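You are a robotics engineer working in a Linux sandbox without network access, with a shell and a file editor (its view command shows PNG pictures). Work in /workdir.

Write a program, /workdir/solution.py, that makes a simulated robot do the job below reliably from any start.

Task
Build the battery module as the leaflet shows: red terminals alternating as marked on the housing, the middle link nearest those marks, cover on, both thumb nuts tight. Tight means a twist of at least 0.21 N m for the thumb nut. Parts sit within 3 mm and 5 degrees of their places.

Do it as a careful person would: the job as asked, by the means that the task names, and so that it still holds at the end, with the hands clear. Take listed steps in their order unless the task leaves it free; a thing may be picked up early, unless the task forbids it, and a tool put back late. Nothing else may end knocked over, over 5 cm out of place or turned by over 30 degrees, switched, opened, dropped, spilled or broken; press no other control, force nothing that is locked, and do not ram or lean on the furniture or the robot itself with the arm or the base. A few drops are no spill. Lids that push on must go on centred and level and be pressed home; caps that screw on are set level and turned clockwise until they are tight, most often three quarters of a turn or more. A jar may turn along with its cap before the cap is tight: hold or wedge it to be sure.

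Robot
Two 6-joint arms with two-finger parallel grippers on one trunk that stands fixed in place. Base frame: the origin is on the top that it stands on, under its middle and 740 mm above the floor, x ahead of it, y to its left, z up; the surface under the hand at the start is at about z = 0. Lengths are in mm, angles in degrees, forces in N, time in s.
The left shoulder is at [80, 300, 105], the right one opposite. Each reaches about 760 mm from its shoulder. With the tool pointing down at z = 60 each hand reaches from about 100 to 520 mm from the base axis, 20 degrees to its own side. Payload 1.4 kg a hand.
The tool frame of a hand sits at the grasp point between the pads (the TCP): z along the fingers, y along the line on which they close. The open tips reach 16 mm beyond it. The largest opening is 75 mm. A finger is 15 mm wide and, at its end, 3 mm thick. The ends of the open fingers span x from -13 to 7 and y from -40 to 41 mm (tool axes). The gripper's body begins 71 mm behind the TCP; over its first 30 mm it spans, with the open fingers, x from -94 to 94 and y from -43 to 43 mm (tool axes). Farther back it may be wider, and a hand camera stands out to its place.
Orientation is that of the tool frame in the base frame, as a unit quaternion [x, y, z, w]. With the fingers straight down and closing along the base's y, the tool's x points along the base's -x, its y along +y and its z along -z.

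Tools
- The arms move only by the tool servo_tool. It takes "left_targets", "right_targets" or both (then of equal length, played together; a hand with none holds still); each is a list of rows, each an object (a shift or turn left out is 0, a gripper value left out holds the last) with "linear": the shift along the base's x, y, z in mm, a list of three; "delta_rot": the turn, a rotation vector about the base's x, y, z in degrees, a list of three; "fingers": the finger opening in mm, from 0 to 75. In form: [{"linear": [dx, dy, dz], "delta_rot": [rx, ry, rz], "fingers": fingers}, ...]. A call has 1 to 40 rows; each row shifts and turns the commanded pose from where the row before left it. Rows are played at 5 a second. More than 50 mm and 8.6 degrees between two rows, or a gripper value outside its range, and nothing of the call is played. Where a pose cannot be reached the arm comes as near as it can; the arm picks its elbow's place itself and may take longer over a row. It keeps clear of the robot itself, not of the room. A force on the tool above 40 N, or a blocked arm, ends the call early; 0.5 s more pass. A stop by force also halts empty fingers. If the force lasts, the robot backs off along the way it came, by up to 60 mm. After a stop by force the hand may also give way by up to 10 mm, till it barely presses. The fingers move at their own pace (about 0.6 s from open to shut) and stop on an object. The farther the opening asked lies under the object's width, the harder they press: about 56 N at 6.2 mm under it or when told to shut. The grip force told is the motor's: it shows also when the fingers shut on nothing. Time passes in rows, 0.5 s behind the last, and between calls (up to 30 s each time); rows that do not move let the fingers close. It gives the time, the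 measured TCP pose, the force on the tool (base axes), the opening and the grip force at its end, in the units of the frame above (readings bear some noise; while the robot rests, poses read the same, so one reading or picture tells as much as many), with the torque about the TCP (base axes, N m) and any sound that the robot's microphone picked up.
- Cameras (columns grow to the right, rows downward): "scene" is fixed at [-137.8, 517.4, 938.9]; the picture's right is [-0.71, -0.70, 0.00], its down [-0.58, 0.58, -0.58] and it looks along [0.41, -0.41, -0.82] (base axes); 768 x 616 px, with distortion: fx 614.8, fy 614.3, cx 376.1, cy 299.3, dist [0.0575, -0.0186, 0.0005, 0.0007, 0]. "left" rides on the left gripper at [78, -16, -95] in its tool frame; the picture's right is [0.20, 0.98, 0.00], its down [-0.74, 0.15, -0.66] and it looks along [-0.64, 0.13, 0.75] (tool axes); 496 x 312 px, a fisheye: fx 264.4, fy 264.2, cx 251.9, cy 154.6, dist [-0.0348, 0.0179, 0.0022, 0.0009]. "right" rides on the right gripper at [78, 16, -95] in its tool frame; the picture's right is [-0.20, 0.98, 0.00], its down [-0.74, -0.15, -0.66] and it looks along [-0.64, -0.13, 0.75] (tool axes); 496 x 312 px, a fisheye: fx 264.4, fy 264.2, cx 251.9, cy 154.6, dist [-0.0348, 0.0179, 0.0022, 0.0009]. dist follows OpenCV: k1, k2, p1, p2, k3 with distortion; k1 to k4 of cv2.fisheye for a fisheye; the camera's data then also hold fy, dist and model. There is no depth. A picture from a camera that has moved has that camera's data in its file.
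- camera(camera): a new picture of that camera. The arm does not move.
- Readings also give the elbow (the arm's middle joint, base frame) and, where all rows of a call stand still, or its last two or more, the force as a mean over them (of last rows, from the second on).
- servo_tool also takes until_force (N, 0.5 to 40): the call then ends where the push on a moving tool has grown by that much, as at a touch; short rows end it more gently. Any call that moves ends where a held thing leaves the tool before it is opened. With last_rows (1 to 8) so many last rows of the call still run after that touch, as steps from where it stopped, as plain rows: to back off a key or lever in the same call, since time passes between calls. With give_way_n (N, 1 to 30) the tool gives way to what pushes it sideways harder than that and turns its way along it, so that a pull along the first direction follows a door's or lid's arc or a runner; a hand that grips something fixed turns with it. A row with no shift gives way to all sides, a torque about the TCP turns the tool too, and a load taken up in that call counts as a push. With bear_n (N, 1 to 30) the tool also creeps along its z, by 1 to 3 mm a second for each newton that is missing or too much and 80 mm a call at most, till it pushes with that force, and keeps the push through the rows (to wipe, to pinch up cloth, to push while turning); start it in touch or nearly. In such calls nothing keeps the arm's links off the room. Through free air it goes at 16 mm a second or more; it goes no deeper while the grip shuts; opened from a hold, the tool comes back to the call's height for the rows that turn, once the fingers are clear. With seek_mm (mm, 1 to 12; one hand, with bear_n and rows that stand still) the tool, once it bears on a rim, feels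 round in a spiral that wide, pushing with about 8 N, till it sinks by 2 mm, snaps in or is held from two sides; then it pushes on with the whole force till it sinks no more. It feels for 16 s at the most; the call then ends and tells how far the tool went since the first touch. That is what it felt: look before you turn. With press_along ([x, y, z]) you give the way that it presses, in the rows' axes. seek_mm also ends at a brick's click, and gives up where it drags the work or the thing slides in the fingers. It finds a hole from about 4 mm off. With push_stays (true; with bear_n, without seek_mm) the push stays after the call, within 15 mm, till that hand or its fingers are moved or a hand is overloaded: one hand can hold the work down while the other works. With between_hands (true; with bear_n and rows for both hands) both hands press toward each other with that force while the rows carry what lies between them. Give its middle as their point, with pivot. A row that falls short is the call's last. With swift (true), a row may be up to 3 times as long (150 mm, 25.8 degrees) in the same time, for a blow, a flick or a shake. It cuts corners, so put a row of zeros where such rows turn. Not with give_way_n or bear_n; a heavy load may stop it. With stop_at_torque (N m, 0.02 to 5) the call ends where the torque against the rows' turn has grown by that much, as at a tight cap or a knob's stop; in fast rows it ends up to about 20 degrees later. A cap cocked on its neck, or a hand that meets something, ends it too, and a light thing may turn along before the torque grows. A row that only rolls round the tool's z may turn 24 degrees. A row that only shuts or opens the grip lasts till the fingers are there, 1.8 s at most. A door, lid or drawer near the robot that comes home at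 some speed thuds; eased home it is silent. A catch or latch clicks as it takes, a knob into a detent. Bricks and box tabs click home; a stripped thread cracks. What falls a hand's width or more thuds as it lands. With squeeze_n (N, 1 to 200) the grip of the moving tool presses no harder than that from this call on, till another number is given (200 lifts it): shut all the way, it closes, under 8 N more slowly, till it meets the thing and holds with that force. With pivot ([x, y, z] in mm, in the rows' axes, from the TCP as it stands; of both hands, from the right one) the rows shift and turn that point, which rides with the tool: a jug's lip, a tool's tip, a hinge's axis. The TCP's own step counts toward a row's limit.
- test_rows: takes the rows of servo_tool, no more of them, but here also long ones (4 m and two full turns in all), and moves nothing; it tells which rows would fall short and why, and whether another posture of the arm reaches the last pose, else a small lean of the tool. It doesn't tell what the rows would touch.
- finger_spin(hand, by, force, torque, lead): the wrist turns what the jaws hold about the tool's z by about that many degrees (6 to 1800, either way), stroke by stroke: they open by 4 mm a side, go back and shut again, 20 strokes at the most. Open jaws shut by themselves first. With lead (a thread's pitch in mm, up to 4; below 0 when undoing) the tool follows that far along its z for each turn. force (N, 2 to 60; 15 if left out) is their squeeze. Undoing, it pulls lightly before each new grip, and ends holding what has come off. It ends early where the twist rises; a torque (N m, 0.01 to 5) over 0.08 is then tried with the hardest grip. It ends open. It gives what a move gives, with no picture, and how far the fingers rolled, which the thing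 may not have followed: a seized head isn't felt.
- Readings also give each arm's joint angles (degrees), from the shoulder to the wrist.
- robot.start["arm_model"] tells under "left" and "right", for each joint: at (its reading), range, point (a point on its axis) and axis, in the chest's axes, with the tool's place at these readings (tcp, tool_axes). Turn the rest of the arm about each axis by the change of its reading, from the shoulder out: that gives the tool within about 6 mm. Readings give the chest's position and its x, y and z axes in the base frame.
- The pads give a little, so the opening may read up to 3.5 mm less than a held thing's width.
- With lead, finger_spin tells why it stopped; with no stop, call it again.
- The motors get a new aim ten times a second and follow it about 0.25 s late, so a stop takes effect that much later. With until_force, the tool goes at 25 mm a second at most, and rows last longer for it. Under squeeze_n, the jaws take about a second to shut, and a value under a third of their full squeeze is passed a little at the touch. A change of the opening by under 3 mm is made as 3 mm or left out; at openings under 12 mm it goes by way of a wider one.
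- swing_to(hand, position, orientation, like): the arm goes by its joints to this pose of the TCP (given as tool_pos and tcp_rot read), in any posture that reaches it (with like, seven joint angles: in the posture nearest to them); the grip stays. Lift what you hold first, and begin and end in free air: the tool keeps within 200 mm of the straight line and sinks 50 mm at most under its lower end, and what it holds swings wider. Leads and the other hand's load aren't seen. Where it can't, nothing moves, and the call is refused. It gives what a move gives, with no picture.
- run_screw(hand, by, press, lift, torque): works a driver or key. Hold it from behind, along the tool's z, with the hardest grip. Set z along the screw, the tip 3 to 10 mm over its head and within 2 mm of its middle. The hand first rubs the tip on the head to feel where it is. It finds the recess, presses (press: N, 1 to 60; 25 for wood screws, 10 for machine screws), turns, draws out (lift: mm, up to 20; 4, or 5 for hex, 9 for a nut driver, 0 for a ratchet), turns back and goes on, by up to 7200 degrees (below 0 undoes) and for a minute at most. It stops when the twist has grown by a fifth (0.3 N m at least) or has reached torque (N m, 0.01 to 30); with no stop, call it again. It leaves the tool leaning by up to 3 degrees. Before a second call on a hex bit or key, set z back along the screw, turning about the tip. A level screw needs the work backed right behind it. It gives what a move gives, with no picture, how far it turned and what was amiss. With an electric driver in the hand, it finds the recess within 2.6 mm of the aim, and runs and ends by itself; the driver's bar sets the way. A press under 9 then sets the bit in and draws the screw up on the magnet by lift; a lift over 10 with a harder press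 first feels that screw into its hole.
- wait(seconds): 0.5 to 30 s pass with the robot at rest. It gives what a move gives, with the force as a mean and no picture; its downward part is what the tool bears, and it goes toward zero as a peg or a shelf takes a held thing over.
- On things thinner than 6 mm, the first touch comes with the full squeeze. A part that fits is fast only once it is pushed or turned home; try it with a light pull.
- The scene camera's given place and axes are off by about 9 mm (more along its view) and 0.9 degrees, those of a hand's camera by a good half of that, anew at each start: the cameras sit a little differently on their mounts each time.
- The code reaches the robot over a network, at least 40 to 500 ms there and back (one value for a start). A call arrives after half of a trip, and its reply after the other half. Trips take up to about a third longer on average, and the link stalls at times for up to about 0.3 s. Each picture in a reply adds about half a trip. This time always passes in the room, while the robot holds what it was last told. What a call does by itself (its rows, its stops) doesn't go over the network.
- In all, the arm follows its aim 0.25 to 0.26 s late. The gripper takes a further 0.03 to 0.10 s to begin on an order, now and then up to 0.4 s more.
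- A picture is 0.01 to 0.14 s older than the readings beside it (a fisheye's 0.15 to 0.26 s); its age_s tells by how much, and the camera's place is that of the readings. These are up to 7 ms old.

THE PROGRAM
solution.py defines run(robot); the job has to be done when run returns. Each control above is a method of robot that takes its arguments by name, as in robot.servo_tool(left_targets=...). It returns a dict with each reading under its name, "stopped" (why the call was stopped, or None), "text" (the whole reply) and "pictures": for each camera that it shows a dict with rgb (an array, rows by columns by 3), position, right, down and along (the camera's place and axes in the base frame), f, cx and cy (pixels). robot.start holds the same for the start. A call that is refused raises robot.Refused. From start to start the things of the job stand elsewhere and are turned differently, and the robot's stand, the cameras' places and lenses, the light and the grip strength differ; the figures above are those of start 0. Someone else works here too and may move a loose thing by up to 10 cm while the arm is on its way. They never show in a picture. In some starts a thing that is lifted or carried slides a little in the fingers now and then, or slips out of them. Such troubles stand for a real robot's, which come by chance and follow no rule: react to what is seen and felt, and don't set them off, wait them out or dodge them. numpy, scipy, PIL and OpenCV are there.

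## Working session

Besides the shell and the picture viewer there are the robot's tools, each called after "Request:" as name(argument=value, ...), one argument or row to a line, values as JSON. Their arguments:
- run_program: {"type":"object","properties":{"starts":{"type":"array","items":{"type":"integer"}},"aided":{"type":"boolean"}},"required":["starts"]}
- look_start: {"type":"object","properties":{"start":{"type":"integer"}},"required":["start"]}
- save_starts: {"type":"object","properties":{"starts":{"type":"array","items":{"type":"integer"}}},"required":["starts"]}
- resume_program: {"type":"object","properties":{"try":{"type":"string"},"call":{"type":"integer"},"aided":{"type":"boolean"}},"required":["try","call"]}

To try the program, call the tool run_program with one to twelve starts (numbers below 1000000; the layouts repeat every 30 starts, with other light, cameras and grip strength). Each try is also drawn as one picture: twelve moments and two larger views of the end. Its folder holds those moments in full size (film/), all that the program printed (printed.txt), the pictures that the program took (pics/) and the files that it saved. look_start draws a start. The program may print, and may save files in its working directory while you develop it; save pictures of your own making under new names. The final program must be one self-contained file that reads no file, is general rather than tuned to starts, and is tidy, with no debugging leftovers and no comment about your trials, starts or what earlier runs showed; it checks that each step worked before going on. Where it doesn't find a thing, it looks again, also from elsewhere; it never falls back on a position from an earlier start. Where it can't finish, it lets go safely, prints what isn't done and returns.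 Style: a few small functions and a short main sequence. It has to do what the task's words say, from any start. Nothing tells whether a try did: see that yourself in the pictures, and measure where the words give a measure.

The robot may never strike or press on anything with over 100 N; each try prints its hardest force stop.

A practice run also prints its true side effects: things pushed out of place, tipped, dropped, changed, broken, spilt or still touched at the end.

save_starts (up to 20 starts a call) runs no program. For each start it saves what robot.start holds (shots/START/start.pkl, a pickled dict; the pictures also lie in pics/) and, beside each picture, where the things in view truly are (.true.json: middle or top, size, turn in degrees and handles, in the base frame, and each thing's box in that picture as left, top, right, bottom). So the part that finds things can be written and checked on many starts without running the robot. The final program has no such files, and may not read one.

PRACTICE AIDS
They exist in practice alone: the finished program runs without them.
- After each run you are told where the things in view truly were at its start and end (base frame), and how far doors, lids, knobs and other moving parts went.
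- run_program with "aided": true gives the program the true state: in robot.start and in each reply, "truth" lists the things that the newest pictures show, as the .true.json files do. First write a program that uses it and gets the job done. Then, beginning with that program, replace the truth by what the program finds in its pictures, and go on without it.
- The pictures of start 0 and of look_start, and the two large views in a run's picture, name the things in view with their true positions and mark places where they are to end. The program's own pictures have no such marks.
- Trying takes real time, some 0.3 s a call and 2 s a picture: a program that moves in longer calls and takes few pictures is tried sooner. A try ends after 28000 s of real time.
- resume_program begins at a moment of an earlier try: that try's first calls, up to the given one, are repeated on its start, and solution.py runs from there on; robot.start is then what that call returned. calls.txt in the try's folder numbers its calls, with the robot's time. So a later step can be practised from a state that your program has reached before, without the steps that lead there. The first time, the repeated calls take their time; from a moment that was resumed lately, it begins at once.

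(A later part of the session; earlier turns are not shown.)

```bash
cd /workdir; wc -l src/*; cat src/a_frames.py src/b_shapes.py src/c_parts.py
```

```text
   84 src/a_frames.py
   75 src/b_shapes.py
   87 src/c_parts.py
  227 src/d_view.py
  189 src/e_arm.py
  244 src/f_plan.py
  120 src/g_find.py
  221 src/h_bench.py
  340 src/i_work.py
   16 src/j_main.py
 1603 total
"""Builds the battery module: separators, cells, links, cover, thumb nuts.

Every part has a solid model whose outline is fitted to the edges in the pictures. The housing
is the landmark that calibrates the arms. Lengths are in mm and angles in degrees.
"""
import contextlib
import copy
import functools
import itertools
from collections import namedtuple

import cv2
import numpy as np
from numpy.linalg import inv, norm
from scipy.spatial.transform import Rotation


class Trouble(Exception):
    """A step did not work."""


class Barred(Trouble):
    """An arm has no free way."""


# ---------------------------------------------------------------- frames

def shift(x=0.0, y=0.0, z=0.0):
    pose = np.eye(4)
    pose[:3, 3] = x, y, z
    return pose


def turn(axis, degrees):
    """The turn about axis 0, 1 or 2; an array of angles gives an array of turns."""
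    angle = np.radians(degrees)
    i, j = (axis + 1) % 3, (axis + 2) % 3
    pose = np.tile(np.eye(4), np.shape(angle) + (1, 1))
    pose[..., i, i] = pose[..., j, j] = np.cos(angle)
    pose[..., j, i] = np.sin(angle)
    pose[..., i, j] = -np.sin(angle)
    return pose


def frame(position, axes):
    pose = shift(*position)
    pose[:3, :3] = axes
    return pose


def to_pose(step):
    """The pose for a step of six numbers: a shift and a rotation vector."""
    return frame(step[:3], Rotation.from_rotvec(step[3:], degrees=True).as_matrix())


def to_step(pose):
    spin = Rotation.from_matrix(pose[..., :3, :3]).as_rotvec(degrees=True)
    return np.concatenate([pose[..., :3, 3], spin], -1)


def carry(pose, points):
    """Points of a frame, seen from outside it; the pose may be an array of poses."""
    return np.asarray(points, float) @ pose[..., :3, :3].swapaxes(-1, -2) + pose[..., None, :3, 3]


def blend(first, second, share):
    """The pose that share of the way from the first to the second."""
    return first @ to_pose(share * to_step(inv(first) @ second))


def apart(first, second):
    """The distance and the angle between two poses."""
    step = to_step(inv(first) @ second)
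    return np.array([norm(step[:3]), norm(step[3:])])


def yaw(pose):
    return np.degrees(np.arctan2(pose[1, 0], pose[0, 0]))


def unit(vectors):
    return vectors / (norm(vectors, axis=-1, keepdims=True) + 1e-12)


# ---------------------------------------------------------------- shapes

# OTHER stands for any colour; BULK is for rough shapes, whose outlines are not fitted.
TABLE, STEEL, BLACK, AMBER, RED, BLUE, TAN, ORANGE, COPPER, BRASS, YELLOW, PAPER, OTHER, BULK = range(14)


def prism(corners, bottom, top, colour):
    return [(x, y, bottom) for x, y in corners], [(x, y, top) for x, y in corners], colour


def box(x, y, length, width, bottom, top, colour):
    signs = (-1, -1), (1, -1), (1, 1), (-1, 1)
    return prism([(x + i * length / 2, y + j * width / 2) for i, j in signs], bottom, top, colour)


def rod(x, y, radius, bottom, top, colour, sides=12):
    angles = np.arange(sides) * 2 * np.pi / sides
    return prism(np.c_[x + radius * np.cos(angles), y + radius * np.sin(angles)], bottom, top, colour)


class Model:
    """Convex solids, each given by its bottom ring, top ring and colour, with a margin to keep."""

    def __init__(self, solids, margin=0):
        self.margin = margin
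        self.solids = [(np.array(low, float), np.array(high, float), colour) for low, high, colour in solids]
        normals, offsets, edges = [], [], []
        for low, high, _ in self.solids:
            low2, high2 = np.roll(low, -1, 0), np.roll(high, -1, 0)
            faces = np.vstack([np.cross(high2 - low, high - low2),
                               np.cross(low, low2).sum(0), np.cross(high, high2).sum(0)])
            middles = np.vstack([(low + low2 + high + high2) / 4, low.mean(0), high.mean(0)])
            faces = unit(faces * ((middles - middles[-2:].mean(0)) * faces).sum(1, keepdims=True))
            normals.append(faces)
            offsets.append((faces * middles).sum(1))
            sides = faces[:-2]
            for edge in ((low, low2, sides, faces[-2]), (high, high2, sides, faces[-1]),
                         (low, high, sides, np.roll(sides, 1, 0))):
                edges.append(np.stack(np.broadcast_arrays(*edge), 1))
        self.first_face = np.cumsum([0] + [len(faces) for faces in normals[:-1]])
        self.normals, self.offsets, self.edges = np.vstack(normals), np.concatenate(offsets), np.vstack(edges)
        self.colours = np.array([colour for _, _, colour in solids])
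        self.edge_colours = np.repeat(self.colours, [3 * len(low) for low, _, _ in solids])
        self.low, self.high = self.edges[:, 0].min(0), self.edges[:, 0].max(0)
        self.middle, self.radius = (self.low + self.high) / 2, norm(self.high - self.low) / 2

    def distance(self, points):
        """How far the points lie outside (negative: inside); near corners it errs on the low side."""
        return np.maximum.reduceat(points @ self.normals.T - self.offsets, self.first_face, 1).min(1)

    def cast(self, pose, rays):
        """Depth and colour where rays from the origin first meet the model at this pose."""
        slopes = (rays @ pose[:3, :3] @ self.normals.T).astype(np.float32)
        slopes[slopes == 0] = 1e-9
        depths = (self.offsets - self.normals @ inv(pose)[:3, 3]).astype(np.float32) / slopes
        enter = np.maximum.reduceat(np.where(slopes < 0, depths, 0), self.first_face, 1)
        leave = np.minimum.reduceat(np.where(slopes > 0, depths, 1e5), self.first_face, 1)
        enter[enter >= leave] = np.inf
        return enter.min(1), self.colours[enter.argmin(1)]

    def skin(self):
        """Points all over the surface."""
        points, spacing = [], 9 + 1.3 * self.margin
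        for low, high, _ in self.solids:
            quads = [(low[k - 1], low[k], high[k - 1], high[k]) for k in range(len(low))]
            quads += [ring[np.array([0, 1, 3, 2]) * len(ring) // 4] for ring in (low, high)]
            for a, b, c, d in quads:
                for t in np.linspace(0, 1, int(max(norm(c - a), norm(d - b)) / spacing) + 2):
                    start, end = a + t * (c - a), b + t * (d - b)
                    points.append(np.linspace(start, end, int(norm(end - start) / spacing) + 2))
        points = np.vstack(points)
        return points[np.unique(np.round(points / (0.6 * spacing)), axis=0, return_index=True)[1]]


PITCH, FLOOR, RIM, POST, SHOULDER, STUD = 38.3, 16, 55.5, 102.5, 132.5, 148
CELL_TOP, TERMINAL, ROW, COVER_THICK = 98, 108, 16, 5
SLOTS = [shift(x, 0, 8) for x in (-42, 0, 42)]
BOTH = -1, 1
# The leaflet's steps, with the seats in the housing's frame; its marks are on the side of negative y.
SEATS = {
    'separator': [shift(k * PITCH, 0, FLOOR) for k in (-1, 0, 1)],
    'cell': [shift((k - 1.5) * PITCH, 0, FLOOR) @ turn(2, 180 * k) for k in range(4)],
    'link': [shift(k * PITCH, ROW if k else -ROW, FLOOR + CELL_TOP) for k in (-1, 0, 1)],
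    'cover': [shift(0, 0, SHOULDER)],
    'nut': [shift(POST * i, 0, SHOULDER + COVER_THICK) for i in BOTH]}

MODELS = {
    'housing': Model(
        [box(0, 0, 287.4, 127.3, 0, 6, STEEL), box(0, 0, 240, 100, 6, FLOOR, STEEL)]
        + [box(100 * i, 57 * j, 28.7, 12, 6, 17, AMBER) for i in BOTH for j in BOTH]
        + [box(127.6 * i, 0, 12, 58.8, 6, 17, AMBER) for i in BOTH]
        + [box(0, 30.7 * j, 149, 3.5, FLOOR, RIM, BLACK) for j in BOTH]
        + [box(72.8 * i, 0, 3.5, 64.8, FLOOR, RIM, BLACK) for i in BOTH]
        + [box(k * PITCH, 0, 11, 62, FLOOR, RIM - 2, BLACK) for k in (-1, 0, 1)]
        + [box(k * PITCH, -32.4, 28, .4, 22.8, 44.7, RED) for k in (-1.5, .5)]
        + [rod(POST * i, 0, 7.25, FLOOR, SHOULDER, STEEL, 6) for i in BOTH]
        + [rod(POST * i, 0, 3, SHOULDER, STUD, STEEL, 8) for i in BOTH]),
    'leaflet': Model(
        [([(-210, -95, 0), (210, -95, 0), (210, -88, 0), (-210, -88, 0)],
          [(-210, 56, 262), (210, 56, 262), (210, 63, 262), (-210, 63, 262)], PAPER),
         box(0, 4, 420, 184, 0, 3, BULK), box(0, 20, 300, 8, 0, 180, BULK)]),
    'holder': Model([box(0, 0, 123, 70, 0, 7.5, STEEL), box(0, 0, 99, 69, 7.5, 32, STEEL)]),
    'separator': Model([box(0, 0, 4, 55.4, 0, 93.7, TAN)]),
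    'cell': Model(
        [box(0, 0, 25.6, 55.4, 0, 96, BLUE), box(0, 0, 24.5, 54, 96, 96.3, STEEL),
         box(0, -ROW, 21.3, 20.3, 96, CELL_TOP, RED), box(0, ROW, 21.3, 20.3, 96, CELL_TOP, BLACK)]
        + [rod(0, ROW * j, 3.5, CELL_TOP, TERMINAL, STEEL, 8) for j in BOTH]),
    'link': Model(
        [box(0, 0, 56, 17, 0, 2, COPPER), box(0, 0, 17.3, 16.5, 2, 16.5, ORANGE)]
        + [rod(19.1 * i, 0, 4.9, 1.9, 2.1, OTHER) for i in BOTH]),
    'cover': Model(
        [box(0, 0, 232, 58, 4.5, COVER_THICK, OTHER), box(0, 0, 60, 12.4, COVER_THICK, 25, BLACK)]
        + [prism([(82 * i - 7.3, -7), (82 * i + 7.3, -7), (82 * i, 6.5)], 5, 5.1, YELLOW) for i in BOTH]),
    'nut': Model([rod(0, 0, 14.1, 5, 16, BRASS, 20), rod(0, 0, 6, 0, 5, BULK, 8), rod(0, 0, 3.1, 16, 16.1, BLACK, 8)]),
    'mast': Model([rod(0, 0, 50, 0, 45, BULK), rod(0, 0, 42, 45, 75, BULK),
                   (rod(0, 0, 26, 75, 650, BULK, 8)[0], rod(-200, 0, 30, 75, 650, BULK, 8)[1], BULK)]),
    'wall': Model([box(0, 100, 2000, 200, 0, 900, BULK)]),
}

# Cuts through a finger, from its tip: z, front and back x, inner and outer y beyond the gap.
FINGER_CUTS = [(14.2, 5.7, -5.5, .1, 2.9), (-1.6, 5.7, -19.6, .2, 5.5),
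               (-15.1, 6.1, -32, 1.1, 8.1), (-51, 6.1, -64.3, 3.2, 23.1)]


def finger(sign):
    rings = [[(front, sign * inner, z), (front, sign * outer, z), (back, sign * outer, z), (back, sign * inner, z)]
             for z, front, back, inner, outer in FINGER_CUTS]
    solids = [(low, high, BLACK) for low, high in zip(rings, rings[1:])]
    return Model(solids + [box(-45, sign * 14, 103, 26, -68, -51, BULK)])


FINGERS = {sign: finger(sign) for sign in BOTH}
GRIPPER = Model([box(-42, 0, 94, 90, -95, -66, BULK), rod(-44, 0, 32, -170, -95, BULK, 8)], 6)
CAMERA = Model([box(0, 0, 30, 30, -26, 4, BULK)], 4)
LINKS = [Model([rod(0, 0, 54, -105, 40, BULK)], 3)] + [Model([solid], 15) for solid in (
    box(0, 0, 64, 84, 25, 295, BULK), box(-52, 0, 76, 70, -20, 275, BULK),
    box(0, 0, 64, 70, -25, 50, BULK), box(-32, 0, 126, 60, -30, 30, BULK))]


class Thing:
    """Something with a shape and a pose; once it is part of the module it also has a seat."""

    def __init__(self, kind, pose, model=None, margin=0):
        self.kind, self.pose, self.model, self.margin, self.seat = kind, pose, model or MODELS[kind], margin, None


def joined(things):
    """The things as one rigid body, in the frame of the first."""
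    slots = [inv(things[0].pose) @ thing.pose for thing in things]
    solids = [(carry(slot, low), carry(slot, high), colour)
              for thing, slot in zip(things, slots) for low, high, colour in thing.model.solids]
    return Thing(things[0].kind, things[0].pose, Model(solids))


def move_together(things, pose):
    """Moves the things as one rigid body, so that the first gets this pose."""
    change = pose @ inv(things[0].pose)
    for thing in things:
        thing.pose = change @ thing.pose
```

```bash
cd /workdir; cat src/d_view.py src/e_arm.py
```

```text
# ---------------------------------------------------------------- pictures

# Middle and half width of the hue, then the ranges of saturation and of value.
COLOURS = {
    TABLE: (143, 35, .13, .5, .15, 2), STEEL: (0, 999, -1, .18, .25, 2), BLACK: (0, 999, -1, .5, -1, .32),
    AMBER: (37, 8, .6, 2, .3, 2), RED: (0, 11, .4, 2, .2, 2), BLUE: (214, 20, .45, 2, .1, 2),
    TAN: (42, 14, .2, .53, .12, 2), ORANGE: (18, 10, .45, 2, .16, 2), COPPER: (26, 18, .24, 2, .15, 2),
    BRASS: (60, 30, .35, .75, .1, 2), YELLOW: (49, 10, .46, 2, .35, 2), PAPER: (0, 999, -1, .22, .55, 9)}
TABLE_GREEN = np.array([.375, .49, .42])


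def balance(rgb, gain):
    """The gain that gives the mat its true green, or the given gain if too little of the mat shows."""
    pixels = cv2.blur(rgb, (3, 3))[::4, ::4].reshape(-1, 3).astype(np.float32)
    red, green, blue = pixels.T
    mat = pixels[(green > 1.18 * red) & (green > 1.02 * blue) & (green > 30)]
    return TABLE_GREEN / np.median(mat, 0) if len(mat) > 400 else gain


def colour_maps(image):
    """For each colour, how well each pixel has it."""
    def ramp(x):
        return np.clip(x + .5, 0, 1)

    hue, sat, val = cv2.split(cv2.cvtColor(cv2.GaussianBlur(image, (0, 0), .8), cv2.COLOR_RGB2HSV))
    maps = np.full((OTHER + 1,) + hue.shape, .5, np.float32)
    for colour, (middle, spread, sat_low, sat_high, val_low, val_high) in COLOURS.items():
        maps[colour] = (ramp((spread - abs((hue - middle + 180) % 360 - 180)) / 8)
                        * ramp((sat - sat_low) / .12) * ramp((sat_high - sat) / .12)
                        * ramp((val - val_low) / .1) * ramp((val_high - val) / .1))
    return maps


def sample(image, pixels):
    pixels = pixels.astype(np.float32)
    return cv2.remap(image, pixels[..., 0], pixels[..., 1], cv2.INTER_LINEAR, borderMode=cv2.BORDER_REPLICATE)


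class View:
    """A picture with its lens, the camera's pose and what of the robot stood in front of it."""

    def __init__(self, picture, arm=None):
        self.arm, self.postures, self.blockers = arm, {}, []
        self.gain = balance(picture['rgb'], arm.lens.gain if arm else 1 / 255)
        self.image = (picture['rgb'] * self.gain).astype(np.float32)
        self.maps = colour_maps(self.image)
        self.size = np.array(self.image.shape[1::-1])
        self.fisheye = picture['model'] == 'fisheye'
        self.dist = np.array(picture['dist'], float)
        self.focal = np.array([picture['f'], picture['fy']])
        self.centre = np.array([picture['cx'], picture['cy']])
        axes = np.column_stack([picture['right'], picture['down'], picture['along']])
        self.pose = frame(picture['position'], Rotation.from_matrix(axes).as_matrix())

    def project(self, points):
        """The pixels of points in the camera's frame."""
        x, y, z = np.moveaxis(points, -1, 0)
        k = self.dist
        if self.fisheye:
            radius = np.hypot(x, y) + 1e-9
            angle = np.arctan2(radius, z)
            scale = angle * np.polyval([*k[3::-1], 1], angle ** 2) / radius
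            return np.stack([x * scale, y * scale], -1) * self.focal + self.centre
        x, y = x / np.maximum(z, 1e-3), y / np.maximum(z, 1e-3)
        square = np.minimum(x * x + y * y, 3)
        scale = np.polyval([k[4], k[1], k[0], 1], square) + 2 * k[2] * y + 2 * k[3] * x
        return np.stack([x * scale + k[3] * square, y * scale + k[2] * square], -1) * self.focal + self.centre

    def rays(self, pixels):
        """Unit rays through the pixels, in the camera's frame."""
        flat = (np.reshape(pixels, (-1, 1, 2)) - self.centre) / self.focal
        undistort = cv2.fisheye.undistortPoints if self.fisheye else cv2.undistortPoints
        flat = undistort(flat, np.eye(3), self.dist)[:, 0]
        return unit(np.c_[flat, np.ones(len(flat))])

    def covers(self, points):
        pixels = self.project(points)
        return ((pixels > 3) & (pixels < self.size - 4)).all(-1) & (points[..., 2] > 15)

    def cast(self, rays, things):
        """Depth and colour of what the rays meet first among the things and the robot."""
        depths, colours = np.full(len(rays), np.inf), np.full(len(rays), TABLE)
        for model, pose in self.blockers + [(thing.model, inv(self.pose) @ thing.pose) for thing in things]:
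            near = np.flatnonzero(norm(np.cross(rays, carry(pose, model.middle)), axis=1) < model.radius)
            if len(near):
                depth, colour = model.cast(pose, rays[near])
                colours[near] = np.where(depth < depths[near], colour, colours[near])
                depths[near] = np.minimum(depth, depths[near])
        return depths, colours

    def depths(self, things):
        """The depth of the nearest thing round every sixth pixel."""
        grid = np.stack(np.meshgrid(*(np.arange(0, side + 6, 6.) for side in self.size)), -1)
        depths = self.cast(self.rays(grid), things)[0].reshape(grid.shape[:2])
        return cv2.erode(np.minimum(depths, 1e4).astype(np.float32), np.ones((3, 3)))

    def sees(self, points, things):
        """The pixels of points in the room, and whether the view of each is free."""
        points = carry(inv(self.pose), points)
        pixels = self.project(points)
        return pixels, self.covers(points) & (sample(self.depths(things), pixels / 6) > norm(points, axis=-1) - 10)


class Outline:
    """Points along the visible colour borders of a thing, with their pixels and outward normals."""

    def __init__(self, view, thing, scene, spacing=4):
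        self.view, pose = view, inv(view.pose) @ thing.pose
        starts, ends, left, right = thing.model.edges.transpose(1, 0, 2)
        sight = starts - inv(pose)[:3, 3]
        rims = np.flatnonzero(((left * sight).sum(1) < 0) != ((right * sight).sum(1) < 0))
        lengths = norm(view.project(carry(pose, starts[rims])) - view.project(carry(pose, ends[rims])), axis=1)
        counts = np.clip(np.round(lengths / spacing), lengths > 1.2, 60).astype(int)
        edge = np.repeat(rims, counts)
        share = np.concatenate([(np.arange(count) + .5) / count for count in counts] + [[]])
        local = starts[edge] + (ends - starts)[edge] * share[:, None]
        points, colours = carry(pose, local), thing.model.edge_colours[edge]
        along = unit((ends - starts)[edge]) @ pose[:3, :3].T
        outward = np.cross(points, along)
        outward = unit(outward * (outward * ((left + right)[edge] @ pose[:3, :3].T)).sum(1, keepdims=True))
        rays = unit(unit(points) + np.multiply.outer([0, 1.6, -1.6], outward) / view.focal[0])
        depths, met = (found.reshape(3, -1) for found in view.cast(rays.reshape(-1, 3), scene))
        depths = depths - norm(points, axis=1)
        keep = view.covers(points) & (depths[0] > -.7) & (depths[1] > -12) & (colours != BULK)
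        keep &= (met[1] != colours) & (met[2] == colours) & ((met[1] != BULK) | (depths[1] > 20))
        self.edge, self.share = edge[keep], share[keep]
        self.worth = 1.5 / (1 + np.bincount(self.edge)[self.edge] / 4)
        self.local, self.points, self.colours = local[keep], points[keep], colours[keep]
        self.pixels = view.project(self.points)
        self.tangents = unit(view.project(self.points + .05 * along[keep]) - self.pixels)
        normals = self.tangents[:, ::-1] * (-1, 1)
        away = view.project(self.points + .05 * outward[keep]) - self.pixels
        self.normals = normals * np.sign((normals * away).sum(1, keepdims=True))

    def gaps(self, reach):
        """How far outward the picture's edge lies from each point (pixels), and how sure that is."""
        steps = np.arange(-reach - 3, reach + 3.1, .5)
        lines = self.pixels[:, None] + steps[:, None] * self.normals[:, None]
        profile = sum(sample(self.view.image, lines + k * self.tangents[:, None]) for k in (-1, 0, 1)) / 3
        slope = norm(profile[:, 2:] - profile[:, :-2], axis=2)
        before, here, after = slope[:, 4:-6], slope[:, 5:-5], slope[:, 6:-4]
        own = np.zeros(lines.shape[:2])
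        for colour in set(self.colours):
            own[self.colours == colour] = sample(self.view.maps[colour], lines[self.colours == colour])
        match, steps = own[:, 2:-10] * (1 - own[:, 10:-2]), steps[6:-6]
        score = ((here >= before) & (here >= after)) * np.minimum(here / .05, 1) ** 2 * here ** .5
        score *= (match + .03) * np.exp(-.5 * (steps / reach) ** 2)
        best = np.arange(len(score)), score.argmax(1)
        gaps = steps[best[1]] + .25 * (before - after)[best] / np.minimum((before + after - 2 * here)[best], -1e-6)
        weights = np.minimum(here[best] / .06, 1) * np.minimum(2 * match[best] + .1, 1) * (score[best] > 0)
        return gaps * (weights > 0), weights

    def contrast(self, pose):
        """For an array of poses of the thing: how many points have its colour inside and not outside."""
        pixels, total = self.view.project(carry(inv(self.view.pose) @ pose, self.local)), np.zeros(len(pose))
        for colour, step in itertools.product(set(self.colours), (-3.5, -1.5, 1.5, 3.5)):
            spots = (pixels + step * self.normals)[:, self.colours == colour]
            total -= np.sign(step) * sample(self.view.maps[colour], spots).sum(1) * (.15 if colour == STEEL else .5)
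        return total

    def slopes(self, thing):
        """How far the points move outward (pixels) for small steps of the camera and of the thing."""
        moved = self.view.project(self.points + .01 * np.eye(3)[:, None]) - self.pixels
        push = (moved * self.normals).sum(2).T / .01
        own = push @ (inv(self.view.pose) @ thing.pose)[:3, :3]
        return (-np.c_[push, np.radians(np.cross(self.points, push))],
                np.c_[own, np.radians(np.cross(self.local, own))])


def fit(views, things, scene, doubts, reaches=(8, 6, 4, 3, 2)):
    """Moves cameras and things, as far as their doubts allow, till outlines and edges agree.

    Returns for each pair of view and thing how many outline points agree and how many there are.
    """
    items = list(views) + list(things)
    starts = [item.pose for item in items]
    stiffness = np.concatenate([np.maximum(doubts.get(item, np.zeros(6)), 1e-3) ** -2. for item in items])
    for reach in reaches:
        rows, spans = [np.zeros((0, 6 * len(items) + 3))], {}
        for view, thing in itertools.product(views, things):
            outline = Outline(view, thing, scene)
            first = sum(map(len, rows))
            spans[view, thing] = slice(first, first + len(outline.points))
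            if len(outline.points):
                slopes = np.zeros((len(outline.points), len(items), 6))
                slopes[:, items.index(view)], slopes[:, items.index(thing)] = outline.slopes(thing)
                rows.append(np.column_stack([slopes.reshape(len(slopes), -1), *outline.gaps(reach), outline.worth]))
        rows = np.vstack(rows)
        slopes, (gaps, weights, worth) = rows[:, :-3], rows[:, -3:].T
        moved = np.concatenate([to_step(inv(start) @ item.pose) for start, item in zip(starts, items)])
        misses = gaps
        for scale in reach / np.array([1, 1.5, 2, 2.5, 2.5]):
            pull = slopes.T * (2 * worth * weights / (1 + (misses / scale) ** 2) ** 2)
            steps = np.linalg.solve(pull @ slopes + np.diag(stiffness), pull @ gaps - stiffness * moved)
            misses = gaps - slopes @ steps
        for item, step in zip(items, steps.reshape(-1, 6)):
            item.pose = item.pose @ to_pose(step)
    good = weights * (abs(misses) < 1)
    return {pair: (good[span].sum(), len(good[span])) for pair, span in spans.items()}


def scan(views, thing, scene, reach, turns, count=13, plane=None):
    """Shifts and turns the thing, on the bench or in this frame's plane, to where its colours show best."""
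    plane = shift(*thing.pose[:3, 3]) if plane is None else plane
    steps = (np.unique(np.linspace(-end, end, count)) for end in np.broadcast_to(reach, 2))
    shifts = np.array([plane @ shift(x, y) @ inv(plane) for x, y in itertools.product(*steps)])
    start, best = thing.pose, (-np.inf, None)
    for angle in turns:
        thing.pose = plane @ turn(2, angle) @ inv(plane) @ start
        poses = shifts @ thing.pose
        scores = sum(Outline(view, thing, scene + [thing], 5).contrast(poses) for view in views)
        best = max(best, (scores.max(), poses[scores.argmax()]), key=lambda pair: pair[0])
    thing.pose = best[1]


def swivel(view, thing, scene, reach=6):
    """Turns a camera whose aim is only roughly known till the thing's colours show best."""
    steps = np.linspace(-reach, reach, 25)
    sight = unit((inv(view.pose) @ thing.pose)[:3, 3])
    across = unit(np.cross(sight, (0, 1, 0)))
    spins = np.array(list(itertools.product(steps, steps, steps[2::5]))) @ [across, np.cross(sight, across), sight]
    cameras = np.tile(view.pose, (len(spins), 1, 1))
    cameras[:, :3, :3] = view.pose[:3, :3] @ Rotation.from_rotvec(spins, degrees=True).as_matrix()
    scores = Outline(view, thing, scene, 7).contrast(view.pose @ inv(cameras) @ thing.pose)
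    view.pose = cameras[scores.argmax()]


# ---------------------------------------------------------------- arms

JOINTS = [((0, 0, 0), 2), ((20, 0, 0), 1), ((0, 0, 264), 1), ((-60, 0, 245), 1), ((0, 0, 74), 0), ((0, 0, 0), 2)]
TOOL = shift(44, 0, 166.3)
LIMITS = np.array([[-140, -88, 26, -88, -88, -118], [140, 118, 175, 88, 88, 118]])
FRICTION = np.array([.42, .85, .9, .68, .6, .52])
# How far the base, the joints' zeros and the tool may be from where the readings have them.
ARM_DOUBT = np.array([15, 15, 8, 1, 1.5, 2.5, 1, 2, 2, 3, 3, 3, 1.5, 1.5, 1.5, .5, .5, .5])


def chain(angles):
    """The frames of the six joints and of the tool, from the shoulder."""
    frames = [np.eye(4)]
    for (offset, axis), angle in zip(JOINTS, np.moveaxis(angles, -1, 0)):
        frames.append(frames[-1] @ shift(*offset) @ turn(axis, angle))
    return frames[1:] + [frames[-1] @ TOOL]


def unchain(pose):
    """The joint angles for tool poses seen from the shoulder; nan where they are too far."""
    x, y, z = np.moveaxis((pose @ inv(TOOL))[..., :3, 3], -1, 0)
    bearing = np.arctan2(y, x)
    axes = turn(2, -np.degrees(bearing)) @ pose
    pitch = np.arctan2(axes[..., 0, 2], axes[..., 2, 2]) % (2 * np.pi)
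    out, up = np.hypot(x, y) - 20 - 74 * np.sin(pitch), z - 74 * np.cos(pitch)
    upper, fore = 264, np.hypot(60, 245)
    cosine = (out ** 2 + up ** 2 - upper ** 2 - fore ** 2) / (2 * upper * fore)
    bend = np.arccos(np.where(abs(cosine) < 1, cosine, np.nan))
    shoulder = np.arctan2(out, up) - np.arctan2(fore * np.sin(bend), upper + fore * cosine)
    elbow = bend + np.arctan2(60, 245)
    return np.degrees(np.stack([bearing, shoulder, elbow, pitch - shoulder - elbow, np.arcsin(-axes[..., 1, 2]),
                                np.arctan2(axes[..., 1, 0], axes[..., 1, 1])], -1))


def slack(angles):
    """Degrees left to the nearest joint limit; toward the stretched elbow they count less."""
    return np.nan_to_num(np.minimum((angles - LIMITS[0]) / (1, 1, 4, 1, 1, 1), LIMITS[1] - angles).min(-1), nan=-99)


def aim(heading, tilt):
    """The tool pointing down, then tilted so that the fingers lead toward the heading."""
    return turn(2, heading) @ turn(1, 180 - tilt)


def ease(count):
    """Shares of a way that start and end slowly."""
    return .5 - .5 * np.cos(np.linspace(0, np.pi, count + 1))


class Arm:
    """One arm: its calibration, its readings and moves that allow for its joints' friction."""

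    def __init__(self, robot, side):
        self.robot, self.side, self.sign = robot, side, 1 if side == 'left' else -1
        self.base = shift(60, 300 * self.sign, 105)
        self.errors, self.sightings, self.places = np.zeros(18), [], []
        self.drift = np.eye(4)
        self.bias, self.load, self.grip, self.other = np.zeros(6), None, None, None
        self.read(robot.start)
        self.command, self.stopped = self.reading, False
        self.lens = View(robot.start['pictures'][side])
        self.mount = inv(self.reading) @ self.lens.pose

    def read(self, reply):
        """Takes the joint readings, sharpened by the finer reading of the tool's place."""
        joints = np.delete(reply[self.side + '_joint angles'], 2) - np.array([0, 0, 0, 0, 90, 0])
        joints[[0, 4, 5]] *= -self.sign
        places = (self.base @ chain(joints + np.vstack([np.zeros(6), .1 * np.eye(6)]))[-1])[:, :3, 3]
        slopes, miss = (places[1:] - places[0]) / .1, reply[self.side + '_tool_pos'] - places[0]
        self.angles = joints + np.linalg.solve(slopes @ slopes.T + 10 * np.eye(6), slopes @ miss)
        self.reply, self.reading = reply, self.base @ chain(self.angles)[-1]
        self.twist = reply[self.side + '_moment'][2]
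        self.opening, self.force = reply[self.side + '_grip_width'], np.array(reply[self.side + '_contact_force'])
        if self.load:
            self.load.pose = self.tool() @ self.grip

    def frames(self, angles, errors=None):
        """The true frames of the joints and the tool at these readings."""
        base, zeros, tool = (self.errors if errors is None else errors).reshape(3, 6)
        shoulder = self.drift @ self.base @ to_pose(base)
        frames = [shoulder @ pose for pose in chain(angles + zeros)]
        return frames[:-1] + [frames[-1] @ to_pose(tool)]

    def tool(self, angles=None):
        return self.frames(self.angles if angles is None else angles)[-1]

    def solve(self, pose):
        base, zeros, tool = self.errors.reshape(3, 6)
        return unchain(inv(self.drift @ self.base @ to_pose(base)) @ pose @ inv(to_pose(tool))) - zeros

    def anchor(self, view=None):
        """Takes what a fitted view tells of the hand's true pose, for small moves; no view forgets it."""
        self.drift = view.pose @ inv(self.tool() @ self.mount) @ self.drift if view else np.eye(4)

    def pieces(self, angles, opening):
        """The arm's models with their poses: links from the base on, gripper, camera, fingers."""
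        *joints, tool = self.frames(angles)
        return (list(zip(LINKS, joints)) + [(GRIPPER, tool), (CAMERA, tool @ self.mount)]
                + [(FINGERS[sign], tool @ shift(y=sign * opening / 2)) for sign in BOTH])

    def body(self, angles=None):
        pieces = self.pieces(self.angles if angles is None else angles, self.opening)
        return [Thing('arm', pose, model, 0 if model is LINKS[0] else 20) for model, pose in pieces]

    def calibrate(self):
        """Fits the arm's errors to its sightings: joint readings, true camera pose and landmark."""
        angles, seen, marks = (np.array(column) for column in zip(*self.sightings))

        def misses(errors):
            cameras = self.frames(angles, errors)[-1] @ self.mount
            return to_step(inv(marks) @ cameras @ inv(seen) @ marks) / (1, 1, 1, .3, .3, .3)

        for scale in (50, 10, 4, 2, 2, 2):
            now = misses(self.errors)
            slopes = np.array([(misses(self.errors + step / 100) - now).ravel() for step in np.diag(ARM_DOUBT)]) * 100
            pull = slopes / np.repeat(1 + (now ** 2).mean(1) / scale ** 2, 6)
            steps = np.linalg.solve(pull @ slopes.T + np.eye(len(pull)), pull @ now.ravel() + self.errors / ARM_DOUBT)
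            self.errors = self.errors - steps * ARM_DOUBT

    def play(self, path, **options):
        """Commands these joint angles, one row each, or more where a row would be too long."""
        rows = []
        for goal in self.base @ chain(np.clip(path + self.bias, LIMITS[0] + .5, LIMITS[1] - .5))[-1]:
            step = np.r_[goal[:3, 3] - self.command[:3, 3], to_step(goal @ inv(self.command))[3:]]
            count = int(max(norm(step[:3]) / 48, norm(step[3:]) / 8.2)) + 1
            rows += [{'linear': list(step[:3] / count), 'delta_rot': list(step[3:] / count)}] * count
            self.command = goal
        for first in range(0, len(rows), 40):
            self.send(rows[first:first + 40], **options)

    def send(self, rows, **options):
        reply = self.robot.servo_tool(**{self.side + '_targets': rows}, **options)
        self.read(reply)
        self.other.read(reply)
        if reply['stopped'] or any('out of reach' in name for name in reply):
            self.command, self.stopped = self.reading, True
            raise Trouble(reply['stopped'] or 'a move fell short')
        if self.load and self.opening < 1.5:
            raise Trouble(f'the {self.load.kind} has slipped out')

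    def follow(self, path, shake=0, touching=False, **options):
        """Moves along a path of joint angles, each joint led by its friction.

        A fading shake of that many rows at the end frees the joints, so that they rest where they
        are told. Unless the tool is touching something, what is then missing is learnt as sag.
        """
        path = np.array(path)
        if slack(path).min() < min(slack(self.angles) - .5, 0):
            raise Trouble('a move is out of reach')
        speeds = np.gradient(path, axis=0)
        speeds *= np.ptp(path, axis=0).max() / (abs(speeds).max(1, keepdims=True) + 1e-9)
        led = path + FRICTION * np.clip(speeds / .3, -1, 1)
        waves = np.linspace(2.1, .7, shake) * (-1) ** np.arange(shake)
        rest = path[-1] + np.outer(np.r_[waves, 0], FRICTION * (1, 1, -1, 1, 1, 1)) if shake else led[-1]
        self.play(np.vstack([led, rest]), **options)
        if shake and not touching and self.stopped:
            # A stop has reset the commanded pose; where the arm now rests tells what it became.
            self.command, self.stopped = self.base @ chain(self.angles + self.bias)[-1], False
        elif not touching and not self.stopped and norm(self.force) < 9:
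            self.bias += (.7 if shake else .5) * np.clip(path[-1] - self.angles, -3, 3)

    def sweep(self, *stops):
        """The path from here through these joint angles, at travelling speed."""
        corners = np.array([self.angles, *stops])
        moves = norm(np.diff(self.tool(corners)[:, :3, 3], axis=0), axis=1) / 42
        turns = abs(np.diff(corners, axis=0)).max(1) / 8
        times = np.r_[0, np.cumsum(np.maximum(moves, turns) + 1e-6)]
        moments = ease(int(times[-1] * 1.4) + 2) * times[-1]
        return np.column_stack([np.interp(moments, times, column) for column in corners.T])

    def line(self, goal, pace=10):
        """The path that takes the tool straight to the goal, by about that many mm a row."""
        start = self.tool()
        step = to_step(inv(start) @ goal)
        count = int(max(norm(step[:3]) / pace, norm(step[3:]) / 4)) + 1
        return self.solve(np.array([blend(start, goal, share) for share in ease(count)]))

    def settle(self, goal, within=1.2):
        """Goes straight to the goal and corrects till the tool is there; its height matters less."""
        for _ in range(4):
            miss = (goal - self.tool())[:3, 3] * (1, 1, .5)
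            if norm(miss) < within and apart(goal, self.tool())[1] < .3 + within / 2:
                break
            self.follow(self.line(goal), shake=12)

    def set_fingers(self, opening, squeeze=200):
        self.send([{'fingers': opening}, {}], squeeze_n=squeeze)
```

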